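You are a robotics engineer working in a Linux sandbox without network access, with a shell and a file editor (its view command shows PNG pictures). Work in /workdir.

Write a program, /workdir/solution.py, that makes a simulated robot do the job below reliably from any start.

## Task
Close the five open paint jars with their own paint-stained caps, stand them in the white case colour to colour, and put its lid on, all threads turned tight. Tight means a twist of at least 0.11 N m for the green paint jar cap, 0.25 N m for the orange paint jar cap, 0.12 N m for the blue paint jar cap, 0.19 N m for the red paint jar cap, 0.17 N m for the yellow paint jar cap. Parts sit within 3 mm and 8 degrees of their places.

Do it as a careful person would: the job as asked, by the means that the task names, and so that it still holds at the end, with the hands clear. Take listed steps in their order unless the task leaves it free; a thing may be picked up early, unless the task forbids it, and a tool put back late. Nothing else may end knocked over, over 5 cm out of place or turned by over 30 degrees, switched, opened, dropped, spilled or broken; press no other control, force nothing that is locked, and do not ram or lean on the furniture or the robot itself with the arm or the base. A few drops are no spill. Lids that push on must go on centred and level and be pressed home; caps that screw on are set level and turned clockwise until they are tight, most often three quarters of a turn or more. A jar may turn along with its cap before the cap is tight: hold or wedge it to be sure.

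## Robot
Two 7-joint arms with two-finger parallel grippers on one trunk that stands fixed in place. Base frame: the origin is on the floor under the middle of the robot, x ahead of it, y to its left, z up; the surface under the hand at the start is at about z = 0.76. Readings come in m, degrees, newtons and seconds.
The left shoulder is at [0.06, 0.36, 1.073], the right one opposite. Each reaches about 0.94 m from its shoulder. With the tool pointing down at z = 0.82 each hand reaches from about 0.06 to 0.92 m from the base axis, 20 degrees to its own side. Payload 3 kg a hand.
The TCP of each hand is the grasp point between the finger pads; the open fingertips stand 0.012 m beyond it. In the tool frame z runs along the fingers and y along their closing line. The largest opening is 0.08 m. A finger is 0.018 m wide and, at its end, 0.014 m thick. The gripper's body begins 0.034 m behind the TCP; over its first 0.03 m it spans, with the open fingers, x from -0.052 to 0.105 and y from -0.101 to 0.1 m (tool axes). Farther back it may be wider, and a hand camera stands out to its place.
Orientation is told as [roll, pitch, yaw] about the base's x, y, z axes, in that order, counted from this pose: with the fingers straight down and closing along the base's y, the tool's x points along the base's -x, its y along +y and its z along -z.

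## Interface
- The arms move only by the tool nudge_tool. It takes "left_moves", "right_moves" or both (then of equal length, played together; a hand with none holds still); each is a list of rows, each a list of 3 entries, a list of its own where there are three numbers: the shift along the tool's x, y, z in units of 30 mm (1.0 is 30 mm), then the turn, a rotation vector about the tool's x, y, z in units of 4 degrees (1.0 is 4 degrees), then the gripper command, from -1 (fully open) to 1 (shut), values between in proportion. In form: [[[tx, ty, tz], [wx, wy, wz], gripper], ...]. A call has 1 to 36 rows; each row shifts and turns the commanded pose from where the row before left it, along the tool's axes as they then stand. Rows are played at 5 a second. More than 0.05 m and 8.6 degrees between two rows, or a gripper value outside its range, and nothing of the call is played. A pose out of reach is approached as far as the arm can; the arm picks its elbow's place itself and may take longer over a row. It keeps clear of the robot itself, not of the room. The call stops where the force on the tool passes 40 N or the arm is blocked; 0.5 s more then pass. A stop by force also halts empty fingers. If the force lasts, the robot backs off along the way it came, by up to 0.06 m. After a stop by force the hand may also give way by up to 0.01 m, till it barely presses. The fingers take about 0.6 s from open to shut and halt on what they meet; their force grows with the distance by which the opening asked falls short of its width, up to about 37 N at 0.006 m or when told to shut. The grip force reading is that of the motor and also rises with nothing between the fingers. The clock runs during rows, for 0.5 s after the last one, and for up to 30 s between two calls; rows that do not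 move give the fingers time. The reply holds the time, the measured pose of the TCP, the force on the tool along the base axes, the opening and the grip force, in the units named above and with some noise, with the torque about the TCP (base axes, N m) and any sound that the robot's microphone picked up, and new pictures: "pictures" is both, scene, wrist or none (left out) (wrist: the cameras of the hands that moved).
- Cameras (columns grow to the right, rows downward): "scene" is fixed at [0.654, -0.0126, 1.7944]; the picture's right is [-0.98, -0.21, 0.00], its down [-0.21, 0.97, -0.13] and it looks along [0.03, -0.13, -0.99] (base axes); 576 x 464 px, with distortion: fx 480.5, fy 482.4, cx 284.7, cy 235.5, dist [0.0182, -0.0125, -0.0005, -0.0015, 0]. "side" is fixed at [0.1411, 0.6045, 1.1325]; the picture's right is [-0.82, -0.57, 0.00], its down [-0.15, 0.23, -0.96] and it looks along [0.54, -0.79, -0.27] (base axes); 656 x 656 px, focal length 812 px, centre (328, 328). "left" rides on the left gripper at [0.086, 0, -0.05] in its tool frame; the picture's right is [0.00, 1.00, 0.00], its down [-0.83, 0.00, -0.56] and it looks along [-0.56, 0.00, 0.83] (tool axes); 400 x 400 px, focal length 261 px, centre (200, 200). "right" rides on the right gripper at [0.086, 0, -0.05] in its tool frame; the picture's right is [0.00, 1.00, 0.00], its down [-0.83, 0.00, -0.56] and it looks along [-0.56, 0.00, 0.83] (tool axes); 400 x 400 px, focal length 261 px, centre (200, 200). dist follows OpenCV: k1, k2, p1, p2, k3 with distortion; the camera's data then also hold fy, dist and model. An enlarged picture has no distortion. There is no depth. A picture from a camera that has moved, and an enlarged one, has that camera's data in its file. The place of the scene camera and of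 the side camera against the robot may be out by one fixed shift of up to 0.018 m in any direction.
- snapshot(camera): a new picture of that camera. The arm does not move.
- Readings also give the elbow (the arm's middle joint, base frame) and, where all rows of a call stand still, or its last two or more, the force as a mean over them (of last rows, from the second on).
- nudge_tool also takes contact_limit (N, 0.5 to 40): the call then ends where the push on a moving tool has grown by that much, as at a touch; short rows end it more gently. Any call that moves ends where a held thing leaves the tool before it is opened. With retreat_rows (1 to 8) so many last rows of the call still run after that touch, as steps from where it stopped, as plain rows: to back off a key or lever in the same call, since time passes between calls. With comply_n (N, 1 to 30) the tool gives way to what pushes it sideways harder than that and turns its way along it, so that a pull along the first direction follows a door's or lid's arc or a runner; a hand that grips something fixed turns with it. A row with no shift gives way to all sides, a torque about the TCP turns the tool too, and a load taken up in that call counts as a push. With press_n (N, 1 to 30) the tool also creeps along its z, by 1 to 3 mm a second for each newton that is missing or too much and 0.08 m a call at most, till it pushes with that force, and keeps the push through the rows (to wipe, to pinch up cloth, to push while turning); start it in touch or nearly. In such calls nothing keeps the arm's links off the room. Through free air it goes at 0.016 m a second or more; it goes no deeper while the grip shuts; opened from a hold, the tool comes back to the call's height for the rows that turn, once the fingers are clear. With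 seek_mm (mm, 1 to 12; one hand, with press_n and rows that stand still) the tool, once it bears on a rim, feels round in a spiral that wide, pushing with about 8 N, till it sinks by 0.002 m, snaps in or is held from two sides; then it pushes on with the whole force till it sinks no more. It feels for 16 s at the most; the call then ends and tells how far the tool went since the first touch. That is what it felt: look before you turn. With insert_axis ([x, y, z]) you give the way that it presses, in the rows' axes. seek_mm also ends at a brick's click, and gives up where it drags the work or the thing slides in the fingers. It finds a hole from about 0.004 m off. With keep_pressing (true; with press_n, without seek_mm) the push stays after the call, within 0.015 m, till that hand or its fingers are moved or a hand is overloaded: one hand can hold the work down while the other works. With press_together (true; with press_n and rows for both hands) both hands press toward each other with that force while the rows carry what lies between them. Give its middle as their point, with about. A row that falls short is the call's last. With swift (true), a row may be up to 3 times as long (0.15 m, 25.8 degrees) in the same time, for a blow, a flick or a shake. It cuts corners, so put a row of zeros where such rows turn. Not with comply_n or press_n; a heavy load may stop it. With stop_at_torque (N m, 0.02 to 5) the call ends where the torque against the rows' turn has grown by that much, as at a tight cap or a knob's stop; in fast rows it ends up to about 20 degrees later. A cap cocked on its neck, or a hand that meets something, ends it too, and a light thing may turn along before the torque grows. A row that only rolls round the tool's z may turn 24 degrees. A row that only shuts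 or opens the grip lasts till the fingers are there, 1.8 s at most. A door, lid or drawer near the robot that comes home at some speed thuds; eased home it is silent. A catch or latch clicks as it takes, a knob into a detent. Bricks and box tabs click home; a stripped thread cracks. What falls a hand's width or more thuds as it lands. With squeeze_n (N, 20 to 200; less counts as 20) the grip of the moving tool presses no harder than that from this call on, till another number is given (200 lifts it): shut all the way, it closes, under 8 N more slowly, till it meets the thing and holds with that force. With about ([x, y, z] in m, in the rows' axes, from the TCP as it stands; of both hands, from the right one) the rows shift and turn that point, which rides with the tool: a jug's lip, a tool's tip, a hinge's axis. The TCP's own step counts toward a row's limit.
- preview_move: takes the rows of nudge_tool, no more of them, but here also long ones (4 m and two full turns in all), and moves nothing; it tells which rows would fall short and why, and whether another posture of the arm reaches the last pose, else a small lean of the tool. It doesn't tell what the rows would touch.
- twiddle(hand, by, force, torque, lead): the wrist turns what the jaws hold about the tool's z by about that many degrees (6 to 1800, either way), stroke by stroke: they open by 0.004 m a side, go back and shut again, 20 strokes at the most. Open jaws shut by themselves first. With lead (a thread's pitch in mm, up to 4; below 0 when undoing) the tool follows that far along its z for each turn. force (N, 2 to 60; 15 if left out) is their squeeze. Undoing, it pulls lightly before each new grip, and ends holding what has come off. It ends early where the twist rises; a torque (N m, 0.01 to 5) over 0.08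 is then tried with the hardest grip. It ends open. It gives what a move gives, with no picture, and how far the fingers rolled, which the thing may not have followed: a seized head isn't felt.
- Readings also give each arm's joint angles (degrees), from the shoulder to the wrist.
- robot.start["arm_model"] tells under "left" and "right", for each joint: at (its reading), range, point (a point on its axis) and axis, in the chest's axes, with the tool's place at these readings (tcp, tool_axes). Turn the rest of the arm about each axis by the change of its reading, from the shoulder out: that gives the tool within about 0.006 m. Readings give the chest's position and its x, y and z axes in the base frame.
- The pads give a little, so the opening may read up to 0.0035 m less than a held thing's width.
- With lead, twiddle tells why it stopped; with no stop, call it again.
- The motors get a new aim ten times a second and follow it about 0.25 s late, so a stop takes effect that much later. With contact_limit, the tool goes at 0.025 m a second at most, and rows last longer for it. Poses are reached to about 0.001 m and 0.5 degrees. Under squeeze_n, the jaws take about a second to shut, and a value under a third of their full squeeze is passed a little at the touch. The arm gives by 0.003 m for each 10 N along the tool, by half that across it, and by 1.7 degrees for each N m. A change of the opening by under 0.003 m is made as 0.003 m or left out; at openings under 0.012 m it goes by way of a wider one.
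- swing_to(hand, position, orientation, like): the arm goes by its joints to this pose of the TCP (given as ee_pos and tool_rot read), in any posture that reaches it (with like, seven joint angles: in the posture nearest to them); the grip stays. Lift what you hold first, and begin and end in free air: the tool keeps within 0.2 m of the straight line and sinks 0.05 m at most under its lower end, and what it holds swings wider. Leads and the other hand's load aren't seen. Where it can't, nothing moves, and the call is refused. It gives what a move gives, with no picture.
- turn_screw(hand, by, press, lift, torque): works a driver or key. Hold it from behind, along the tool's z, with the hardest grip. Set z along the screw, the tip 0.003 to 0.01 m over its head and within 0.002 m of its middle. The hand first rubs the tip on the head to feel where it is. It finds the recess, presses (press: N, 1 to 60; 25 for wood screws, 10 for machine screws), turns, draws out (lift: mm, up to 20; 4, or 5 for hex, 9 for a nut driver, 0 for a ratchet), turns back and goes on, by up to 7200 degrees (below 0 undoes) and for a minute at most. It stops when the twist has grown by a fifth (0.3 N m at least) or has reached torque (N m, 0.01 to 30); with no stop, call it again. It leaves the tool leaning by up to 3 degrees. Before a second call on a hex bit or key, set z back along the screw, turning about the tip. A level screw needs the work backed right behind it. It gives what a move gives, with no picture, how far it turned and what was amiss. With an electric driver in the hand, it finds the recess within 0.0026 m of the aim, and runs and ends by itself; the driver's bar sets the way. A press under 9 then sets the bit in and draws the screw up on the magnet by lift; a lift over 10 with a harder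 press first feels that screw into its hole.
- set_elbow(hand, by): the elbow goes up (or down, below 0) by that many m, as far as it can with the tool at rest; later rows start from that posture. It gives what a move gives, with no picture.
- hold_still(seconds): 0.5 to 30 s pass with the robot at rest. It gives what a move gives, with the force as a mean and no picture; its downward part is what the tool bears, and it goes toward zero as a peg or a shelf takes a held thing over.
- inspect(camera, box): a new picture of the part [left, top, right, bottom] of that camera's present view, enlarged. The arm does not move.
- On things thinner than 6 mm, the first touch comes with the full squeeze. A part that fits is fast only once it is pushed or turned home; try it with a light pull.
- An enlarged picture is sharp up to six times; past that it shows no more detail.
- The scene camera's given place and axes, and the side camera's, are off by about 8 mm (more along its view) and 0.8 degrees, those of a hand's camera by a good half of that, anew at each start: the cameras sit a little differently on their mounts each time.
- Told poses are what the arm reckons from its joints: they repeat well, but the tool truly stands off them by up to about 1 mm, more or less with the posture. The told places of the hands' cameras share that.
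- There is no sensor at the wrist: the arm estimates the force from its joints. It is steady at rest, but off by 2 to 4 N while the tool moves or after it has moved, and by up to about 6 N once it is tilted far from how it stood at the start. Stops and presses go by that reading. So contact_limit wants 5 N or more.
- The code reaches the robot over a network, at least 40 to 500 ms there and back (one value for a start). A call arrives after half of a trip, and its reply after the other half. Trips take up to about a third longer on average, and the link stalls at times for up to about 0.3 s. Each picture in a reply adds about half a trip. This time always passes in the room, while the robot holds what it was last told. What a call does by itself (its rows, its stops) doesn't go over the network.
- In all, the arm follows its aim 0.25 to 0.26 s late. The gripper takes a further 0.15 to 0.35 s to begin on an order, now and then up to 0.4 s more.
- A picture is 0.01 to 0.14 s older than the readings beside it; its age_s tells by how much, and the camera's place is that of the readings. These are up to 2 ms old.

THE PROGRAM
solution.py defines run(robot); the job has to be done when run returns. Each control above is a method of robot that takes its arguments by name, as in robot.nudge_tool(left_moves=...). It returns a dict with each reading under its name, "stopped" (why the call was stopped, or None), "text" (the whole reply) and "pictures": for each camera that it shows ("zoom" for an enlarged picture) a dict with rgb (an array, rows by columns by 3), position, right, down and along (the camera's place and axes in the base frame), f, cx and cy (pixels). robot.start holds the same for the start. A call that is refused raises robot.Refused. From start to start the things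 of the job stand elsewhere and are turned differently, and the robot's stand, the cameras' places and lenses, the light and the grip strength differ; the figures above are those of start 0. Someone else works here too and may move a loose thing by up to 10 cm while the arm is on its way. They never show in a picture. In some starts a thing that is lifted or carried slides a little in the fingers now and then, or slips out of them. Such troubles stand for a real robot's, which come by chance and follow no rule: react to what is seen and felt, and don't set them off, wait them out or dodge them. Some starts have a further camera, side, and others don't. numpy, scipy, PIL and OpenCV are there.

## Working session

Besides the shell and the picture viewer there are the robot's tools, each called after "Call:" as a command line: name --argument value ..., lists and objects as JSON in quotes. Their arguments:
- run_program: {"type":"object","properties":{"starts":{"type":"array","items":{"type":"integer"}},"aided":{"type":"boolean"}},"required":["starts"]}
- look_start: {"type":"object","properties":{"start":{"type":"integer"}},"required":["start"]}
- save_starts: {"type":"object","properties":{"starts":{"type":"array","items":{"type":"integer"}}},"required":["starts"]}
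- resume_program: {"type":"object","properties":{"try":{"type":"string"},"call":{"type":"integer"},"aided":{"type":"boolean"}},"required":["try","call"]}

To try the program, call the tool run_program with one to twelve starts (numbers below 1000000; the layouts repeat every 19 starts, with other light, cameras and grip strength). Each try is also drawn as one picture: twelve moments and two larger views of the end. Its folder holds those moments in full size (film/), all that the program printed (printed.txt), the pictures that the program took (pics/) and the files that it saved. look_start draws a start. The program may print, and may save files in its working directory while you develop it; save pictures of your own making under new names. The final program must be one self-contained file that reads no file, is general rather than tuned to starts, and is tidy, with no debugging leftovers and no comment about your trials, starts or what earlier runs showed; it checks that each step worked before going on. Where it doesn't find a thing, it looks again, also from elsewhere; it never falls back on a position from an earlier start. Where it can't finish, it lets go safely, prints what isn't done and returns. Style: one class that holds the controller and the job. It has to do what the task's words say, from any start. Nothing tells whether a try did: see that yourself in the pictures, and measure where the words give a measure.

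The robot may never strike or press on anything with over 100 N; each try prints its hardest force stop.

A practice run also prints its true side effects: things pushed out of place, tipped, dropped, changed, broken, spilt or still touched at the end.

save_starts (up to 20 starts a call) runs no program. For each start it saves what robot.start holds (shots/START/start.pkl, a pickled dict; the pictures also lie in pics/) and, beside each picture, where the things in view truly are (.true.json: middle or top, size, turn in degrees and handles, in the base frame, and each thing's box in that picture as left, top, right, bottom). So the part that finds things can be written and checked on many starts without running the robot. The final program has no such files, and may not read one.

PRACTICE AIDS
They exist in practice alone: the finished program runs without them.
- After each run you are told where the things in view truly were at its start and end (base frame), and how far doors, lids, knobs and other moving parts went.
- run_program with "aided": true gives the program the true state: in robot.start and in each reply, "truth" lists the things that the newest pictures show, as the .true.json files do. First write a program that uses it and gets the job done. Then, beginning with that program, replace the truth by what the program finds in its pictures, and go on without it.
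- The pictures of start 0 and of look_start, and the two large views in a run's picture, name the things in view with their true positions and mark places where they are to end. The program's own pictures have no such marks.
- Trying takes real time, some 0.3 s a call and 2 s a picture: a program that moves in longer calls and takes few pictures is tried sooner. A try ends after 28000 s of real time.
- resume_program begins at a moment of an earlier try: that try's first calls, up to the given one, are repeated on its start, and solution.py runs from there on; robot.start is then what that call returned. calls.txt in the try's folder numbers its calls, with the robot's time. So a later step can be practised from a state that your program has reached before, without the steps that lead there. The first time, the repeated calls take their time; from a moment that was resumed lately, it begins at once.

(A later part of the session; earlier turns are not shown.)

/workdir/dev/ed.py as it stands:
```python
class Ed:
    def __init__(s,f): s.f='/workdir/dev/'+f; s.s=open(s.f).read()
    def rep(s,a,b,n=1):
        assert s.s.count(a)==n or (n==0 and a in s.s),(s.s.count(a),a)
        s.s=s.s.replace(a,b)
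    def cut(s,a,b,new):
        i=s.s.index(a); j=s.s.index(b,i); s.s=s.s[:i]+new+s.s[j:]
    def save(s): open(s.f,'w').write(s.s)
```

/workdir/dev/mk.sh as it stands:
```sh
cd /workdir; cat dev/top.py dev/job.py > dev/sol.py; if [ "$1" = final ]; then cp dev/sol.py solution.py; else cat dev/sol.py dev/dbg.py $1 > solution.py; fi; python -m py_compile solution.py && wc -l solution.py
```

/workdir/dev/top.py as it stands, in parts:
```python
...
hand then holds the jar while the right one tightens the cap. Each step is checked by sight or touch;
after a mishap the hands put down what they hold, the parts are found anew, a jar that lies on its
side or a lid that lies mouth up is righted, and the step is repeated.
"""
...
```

Call:
resume_program --try "041_start30008" --call 440 --aided true

```text
start 30008: the program ran to its end; ended at 916 s after 20 calls; force stops 0; side effects: jar blue/cap is still touched; picture: runs/042_start30008/film.png
truly, at the start (base frame, m): paint case middle [0.465, -0.12, 0.769], turned -76.0 degrees; red paint jar middle [0.565, -0.086, 0.779], turned -90.0 degrees; orange paint jar middle [0.565, -0.222, 0.779], turned -90.0 degrees; yellow paint jar middle [0.565, -0.018, 0.779], turned -90.0 degrees; green paint jar middle [0.565, 0.05, 0.779], turned -90.0 degrees; blue paint jar middle [0.565, -0.154, 0.779], turned -90.0 degrees; paint case lid middle [0.473, 0.114, 0.782], turned -92.0 degrees; red paint jar cap middle [0.758, -0.352, 0.766], turned -90.0 degrees; orange paint jar cap middle [0.784, -0.302, 0.766], turned -90.0 degrees; yellow paint jar cap middle [0.758, -0.285, 0.766], turned -90.0 degrees; green paint jar cap middle [0.788, -0.333, 0.766], turned -90.0 degrees; blue paint jar cap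 middle [0.815, -0.314, 0.766], turned -90.0 degrees; glue gun trigger middle [0.601, -0.382, 0.78], slid to -0.0 (shut 0.0, open 0.014); glue gun middle [0.616, -0.366, 0.782], turned 7.0 degrees; glue gun stand middle [0.68, -0.385, 0.79], turned to 0.0 degrees (shut 0.0, open 80.0); mixing cup middle [0.76, 0.24, 0.776], turned -90.0 degrees
truly, at the end (base frame, m): 
truly, parts that move: glue gun trigger slides from 0 (shut) to 14 (open) mm: -0 at the start, -0 to -0 on the way, -0 at the end; glue gun stand turns from 0 (shut) to 80 (open) degrees: 0 at the start, 0 to 0 on the way, 0 at the end; rear axle turns from 0 (shut) to 360 (open) degrees: 0 at the start, 0 to 0 on the way, 0 at the end; steel box lid turns from 0 (shut) to 105 (open) degrees: -0 at the start, -0 to -0 on the way, -0 at the end
[ 0.3602 -0.0103  0.8266] [1.1, -1.1, 1.9]
0.007 [ 0.36   -0.01    0.7724] [0.8, 0.3, 2.1] stopped in row 22 (left hand): the force on the tool changed by as much as was asked; the commanded pose now l
0.007 [ 0.3604 -0.0108  0.7724] [1.9, 0.5, -0.7] stopped in row 22 (left hand): the force on the tool changed by as much as was asked; the commanded pose now l
0.007 [ 0.3599 -0.0105  0.7725] [1.3, -0.8, 1.8] stopped in row 22 (left hand): the force on the tool changed by as much as was asked; the commanded pose now l
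0.009 [ 0.3614 -0.0106  0.7723] [0.3, -0.3, 2.6] stopped in row 21 (left hand): the force on the tool changed by as much as was asked; the commanded pose now l
0.009 [ 0.3597 -0.0108  0.7724] [2.0, 0.4, 2.7] stopped in row 21 (left hand): the force on the tool changed by as much as was asked; the commanded pose now l
0.009 [ 0.3603 -0.0106  0.7724] [0.8, 0.2, 2.5] stopped in row 21 (left hand): the force on the tool changed by as much as was asked; the commanded pose now l
0.011 [ 0.3598 -0.01    0.7723] [-0.9, -1.5, 2.0] stopped in row 20 (left hand): the force on the tool changed by as much as was asked; the commanded pose now l
0.002 [ 0.3605 -0.0111  0.7726] [-1.8, -1.0, 2.0] stopped in row 22 (left hand): the force on the tool changed by as much as was asked; the commanded pose now l
0.002 [ 0.3598 -0.0104  0.7723] [1.7, 0.5, 0.8] stopped in row 22 (left hand): the force on the tool changed by as much as was asked; the commanded pose now l
0.002 [ 0.3607 -0.0106  0.7724] [0.4, -1.2, 1.4] stopped in row 22 (left hand): the force on the tool changed by as much as was asked; the commanded pose now l
```

```bash
cd /workdir/dev; python - <<'EOF'
from ed import Ed
e=Ed('top.py')
e.rep('''after a mishap the hands put down what they hold, the parts are found anew, a jar that lies on its
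side or a lid that lies mouth up is righted, and the step is repeated.''','''after a mishap the hands put down what they hold, the parts are found anew, a jar that has fallen onto
the case is lifted off, a jar on its side or a lid that lies mouth up is righted, and the step is repeated.''')
e.save()
EOF
cd ..; sh dev/mk.sh final; awk 'length>120{print FILENAME": "FNR}' solution.py; python -m pyflakes solution.py 2>&1 | head; grep -nE "truth|open\(|pickle|start [0-9]|print\(" solution.py; cp solution.py dev/final_043.py; diff dev/final_037.py solution.py | head -330
```

```text
1592 solution.py
python3.13: No module named pyflakes
1511:            print(f"{self.now['time']:.0f} s: {mishap}")
1586:            print("Not done: " + "; ".join(undone) + ".")
1588:            print("Done: the jars are closed tight, in the case and under the lid.")
6,7c6,7
< after a mishap the hands put down what they hold, the parts are found anew, a jar that lies on its
< side or a lid that lies mouth up is righted, and the step is repeated.
---
> after a mishap the hands put down what they hold, the parts are found anew, a jar that has fallen onto
> the case is lifted off, a jar on its side or a lid that lies mouth up is righted, and the step is repeated.
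20a21
> GLASS_TINT = -3.8  # degrees of hue
27a29
> CASE_HEIGHT = 0.018
252c254,255
<         shape.update(height=0.018, parts=quarters(0.018, 0.0159, 0.0182), paint=ring(0.018, 0.0166, 0.0175), least=0.45)
---
>         shape.update(height=CASE_HEIGHT, parts=quarters(CASE_HEIGHT, 0.0159, 0.0182), least=0.45,
>                      paint=ring(CASE_HEIGHT, 0.0166, 0.0175))
261c264,265
<             shape.update(height=0.046 if tops else 0.018, parts=[tops.get(x, arc(0.018, 0.018, x=x)) for x in WELLS])
---
>             shape.update(height=0.046 if tops else CASE_HEIGHT,
>                          parts=[tops.get(x, arc(0.018, CASE_HEIGHT, x=x)) for x in WELLS])
440c444
< def paint_seen(view, thing):
---
> def paint_seen(view, thing, places=None):
442c446
<     points = thing.p + np.vstack(model(thing).paint)[:, :3] @ thing.R.T
---
>     points = thing.p + np.vstack(places or model(thing).paint)[:, :3] @ thing.R.T
460a465,471
> def colour_under_cap(view, jar, colours):
>     """The one of these colours that is nearest to the paint behind the glass at a closed jar's shoulder."""
>     middle, _ = facing(view.origin - jar.p, 0.015)
>     hue, _, _ = paint_seen(view, jar, [arc(0.0145, z, middle, 0.7) for z in (0.0235, 0.0245, 0.0255)])
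>     return min(colours, key=lambda colour: abs(wrap(hue - HUE[colour] - GLASS_TINT)))
> 
> 
497a509,537
> def perch(views, case, jar):
>     """The likeliest rest of a closed jar on the case: in an empty well, leaning out of one, or on the top.
> 
>     Returns the place where it is best gripped, its axis and the share of its outline that shows in the views."""
>     def outline(eye):
>         return shape.outline(eye + middle) - np.r_[middle, 0, 0, 0]
> 
>     shape, middle = model(altered(jar, kind="closed jar")), CLOSED_HEIGHT / 2 * UP
>     wells = [case.p + x * case.R[:, 0] for x in WELLS if x not in case.filled]
>     poses = [(well + WELL_FLOOR * UP + middle, np.eye(3)) for well in wells]
>     poses += [(well + turn("z", yaw) @ [0.0075 * np.sign(90 - lean), 0, 0.0293], turn("yz", [lean, yaw]))
>               for well in wells for yaw in range(0, 360, 24) for lean in (42, 60, 112)]
>     for view in (altered(view, origin=view.origin - CASE_HEIGHT * UP) for view in views):
>         poses += [(p + CASE_HEIGHT * UP + middle, R) for p, R in candidates(view, shape, 8)]
>         poses += [(p + (CASE_HEIGHT + 0.015) * UP, R @ turn("y", 90))
>                   for p, R in candidates(view, model(altered(jar, kind="lying jar")), 4)]
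>     rests = []
>     for p, R in poses:
>         upright = R[2, 2] == 1
>         if gap(at(p, TABLE), altered(case, filled={})) < 0.003:
>             spread = [0.003, 0.003, 0, 0, 0, 0] if upright else [0.002, 0.002, 0.001, 7, 7, 0]
>             p, R, support = fit(views, outline, p, R, spread, 1.3 * pixel_size(views[0]))
>             grip = p + 0.002 * UP + (0.015 * R[:, 2] + 0.002 * UP) * (R[2, 2] > 0.4)
>             clear = all(np.hypot(*((grip - case.p) @ case.R - [x, 0, 0.04])[::2]) > 0.025 for x in case.filled)
>             if clear and (upright or -0.5 < R[2, 2] < 0.82):
>                 rests.append((grip, R[:, 2], support))
>     return max(rests, key=lambda rest: rest[2])
> 
> 
567a608
>         self.taken = []  # places that looked free, but proved not to be
722,724c763,766
<     def park(self, hand):
<         """Draw an arm back to its own side, with the hand pointing down and the elbow up."""
<         p, yaw = np.array([0.42, 0.36 * SIDE[hand], TABLE + 0.22]), 0 if hand == "left" else 70
---
>     def park(self, hand, work=(0, 0)):
>         """Draw an arm back to its own side, clear of where the other one is to work; hand down and elbow up."""
>         aside = np.clip(SIDE[hand] * work[1] + 0.3, 0.36, 0.66)
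>         p, yaw = np.array([0.42, aside * SIDE[hand], TABLE + 0.22]), 0 if hand == "left" else 70
731c773
<         elif np.linalg.norm(here - p) > 0.05:
---
>         elif np.linalg.norm((here - p)[::2]) > 0.05 or SIDE[hand] * here[1] < aside - 0.05:
807c849
<     def overlook(self, hand, spot, yaw):
---
>     def overlook(self, hand, spot, yaw, tilt=25):
814c856
<         return self.aim(hand, spot, 0.37, [(yaw, 25), (yaw, 12), (yaw, 0), (0, 0)])
---
>         return self.aim(hand, spot, 0.37, [(yaw, tilt), (yaw, 12), (yaw, 0), (0, 0), (-170 * SIDE[hand], 0)])
821c863
<         return [np.array([x + shift, y + shift, TABLE]) for x, y in squares[hand]]
---
>         return [at(np.add(square, shift), TABLE) for square in squares[hand]]
880a923,937
>     def holds_up(self, hand, seen, yaw):
>         """Whether a sighting of a jar or cap holds up from close by; the other hand looks if this one can't."""
>         yaws = heading(seen.R) + np.array([0, 180, -180]) if seen.kind == "lying jar" else [yaw, 0]
>         for hand in (hand, OTHER[hand]):
>             self.park(OTHER[hand], seen.p)
>             if self.aim(hand, seen.p, 0.2, [(way, 5) for way in yaws], 0.04):
>                 break
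>         else:
>             return False
>         if not self.measure(hand, seen):
>             return False
>         alike = [colour for colour in self.jars if CAP_RADIUS[colour] == CAP_RADIUS[seen.colour]
>                  and (colour == seen.colour or colour not in self.caps)]
>         return seen.kind != "closed jar" or colour_under_cap(self.look(hand, seen.p, 0.05), seen, alike) == seen.colour
> 
882c939
<         """Sightings of a thing from above a spot; a jar or cap counts only if it holds up from close by."""
---
>         """Sightings of a thing, as one of these kinds, from above a spot."""
889,890c946
<                 yaws = heading(seen.R) + np.array([0, 180, -180]) if seen.kind == "lying jar" else [yaw, 0]
<                 if self.aim(hand, seen.p, 0.2, [(way, 5) for way in yaws], 0.04) and self.measure(hand, seen):
---
>                 if self.holds_up(hand, seen, yaw):
895c951
<         """Find a thing anew, as one of these kinds: round its last place first, then twice all over the table."""
---
>         """Find a thing anew, as one of these kinds: round its last place first, then in sweeps over the table."""
897,900c953,956
<         places = [(nearest, at(thing.p, TABLE), yaw) for yaw in (0, -60 * SIDE[nearest])]
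<         for shift, yaw in ((-0.05, 0), (0.05, 40)):
<             places += sorted(((hand, spot, -yaw * SIDE[hand]) for hand in SIDE for spot in self.spots(hand, shift)),
<                              key=lambda place: distance(place[1], thing.p))
---
>         places = [(nearest, at(thing.p, TABLE), 0, 25), (nearest, at(thing.p, TABLE), -60 * SIDE[nearest], 12)]
>         for shift, yaw, tilt in ((-0.05, 0, 25), ((-0.22, 0), 170, 12), (0.05, 40, 25)):
>             sweep = [(hand, spot, -yaw * SIDE[hand], tilt) for hand in SIDE for spot in self.spots(hand, shift)]
>             places += sorted(sweep, key=lambda place: distance(place[1], thing.p))
902,903c958,959
<         for hand, spot, yaw in places:
<             if self.overlook(hand, spot, yaw):
---
>         for hand, spot, yaw, tilt in places:
>             if self.overlook(hand, spot, yaw, tilt):
908,909d963
<             self.tries[thing.colour] = 0
<             self.caps.pop(thing.colour, None)
991a1046,1047
>         for place in self.taken:
>             room = np.minimum(room, distance(grid.T, place).T - 0.05)
994c1050,1051
<         score = np.minimum(room, 0.06) - 0.1 * np.linalg.norm(offset, axis=2) - (offset > [0.07, 0.1]).any(2)
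---
>         barred = (offset > [0.07, 0.1]).any(2) | (distance(grid.T, self.shoulder("right")).T < 0.37)
>         score = np.minimum(room, 0.06) - 0.1 * np.linalg.norm(offset, axis=2) - barred
998c1055
<         """A free place on the table between the shoulders, and the place near it where the hands meet."""
---
>         """A free place between the shoulders, and where the hands meet: so high that level ones clear all parts."""
1101,1102c1158,1164
<         self.travel(hand, p + 0.02 * UP, yaw, tilt, height)
<         self.feel(hand, at(p, TABLE + 0.007), down(yaw, tilt))
---
>         above, floor = p + 0.052 * UP, at(p, TABLE + 0.007)
>         self.travel(hand, above, yaw, tilt, height)
>         if all(self.feel(hand, floor, down(yaw, tilt)) > p[2] - floor[2] + 0.008 for _ in range(2)):
>             self.move(hand, above)
>             self.taken.append(p)
>             self.put_back[hand] = (at(self.spare_spot(hand), p[2] + 0.008), -90 * SIDE[hand], tilt)
>             raise RuntimeError(f"something stands where the {hand} hand was to put its part")
1116c1178
<         self.park(OTHER[hand])
---
>         self.park(OTHER[hand], jar.p)
1145c1207
<         self.park(OTHER[hand])
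---
>         self.park(OTHER[hand], jar.p)
1217c1279
<         self.travel("right", self.station()[1], 140, height=TABLE + 0.11)
---
>         self.travel("right", self.station()[1] + 0.033 * UP, 140, height=TABLE + 0.11)
1264c1326
<         """Measure the case; see by the rings which colour goes into which well, and which jars stand in theirs."""
---
>         """Measure the case, and see by the rings which colour goes into which well; returns the view of it."""
1281,1287c1343
<         for colour in self.tight & set(self.jars):
<             cap = case.p + self.wells[colour] * case.R[:, 0] + (WELL_FLOOR + CLOSED_HEIGHT - CAP_HEIGHT) * UP
<             outline = model(make_thing("cap", colour)).outline
<             p, _, support = fit([view], outline, cap, np.eye(3), [0.002, 0.002, 0, 0, 0, 0], 1.3 * pixel_size(view))
<             if support > 0.45 and distance(p, cap) < 0.0035:
<                 case.filled[self.wells[colour]] = colour
<                 del self.jars[colour]
---
>         return view
1307,1308c1363,1367
<         self.read_case()
<         if jar.colour in self.jars:
---
>         view = self.read_case()
>         cap = case.p + self.wells[jar.colour] * case.R[:, 0] + (WELL_FLOOR + CLOSED_HEIGHT - CAP_HEIGHT) * UP
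>         seen, _, support = fit([view], model(make_thing("cap", jar.colour)).outline, cap, np.eye(3),
>                                [0.002, 0.002, 0, 0, 0, 0], 1.3 * pixel_size(view))
>         if support < 0.45 or distance(seen, cap) > 0.0035:
1309a1369,1395
>         case.filled[self.wells[jar.colour]] = jar.colour
>         del self.jars[jar.colour]
> 
>     def lift_off(self, jar):
>         """If a closed jar has fallen onto the case, lift it off and put it on the table."""
>         case, yaw, views = self.case, heading(self.case.R) % 180, []
>         self.park("left")
>         self.jaws("right", 0.08)
>         for attitudes in ([(yaw - 90, 12), (yaw + 90, 12)], [(yaw - 45, 30), (yaw + 45, 30)], [(yaw, 12), (0, 12)]):
>             if self.aim("right", case.p + 0.03 * UP, 0.25, attitudes, 0.06):
>                 views.append(self.look("right", case.p + 0.03 * UP, 0.13))
>         if len(views) < 2:
>             return
>         p, axis, support = perch(views, case, jar)
>         if support < 0.45:
>             return
>         if axis[2] < 0.4:
>             yaw = np.degrees(np.arctan2(axis[1], axis[0])) % 180
>         self.jaws("right", 0.056)
>         self.travel("right", p + 0.04 * UP, yaw)
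>         if self.feel("right", p, down(yaw)) < 0.006:
>             self.jaws("right", 0, squeeze_n=HARD)
>         self.move("right", p + 0.06 * UP)
>         if self.holds("right"):
>             jar.p = self.spare_spot("right")
>             self.put_back["right"] = (jar.p + 0.045 * UP, 90, 0)
>             self.set_down("right", *self.put_back["right"])
1427a1514,1517
>     def free_hands(self):
>         any(self.try_step(self.clear_hands) for _ in range(3))
>         return not any(map(self.holds, SIDE))
> 
1429c1519
<         """Do a step; after a mishap, clear the hands and find the things that it handled anew."""
---
>         """Do a step; after a mishap, clear the hands and find the things that it handled anew, or give them up."""
1434,1437c1524,1528
<         any(self.try_step(self.clear_hands) for _ in range(3))
<         if not any(map(self.holds, SIDE)):
<             for thing in self.handled:
<                 self.try_step(self.refind, thing)
---
>         for thing in self.handled:
>             if not any(self.free_hands() and self.try_step(self.refind, thing) for _ in range(2)):
>                 self.tries[thing.colour] = 0
>                 self.caps.pop(thing.colour, None)
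>         self.free_hands()
1444a1536,1537
>             if colour not in self.caps and self.case is not None:
>                 self.lift_off(thing)
1488c1581
<         any(self.try_step(self.clear_hands) for _ in range(3))
---
>         self.free_hands()
```

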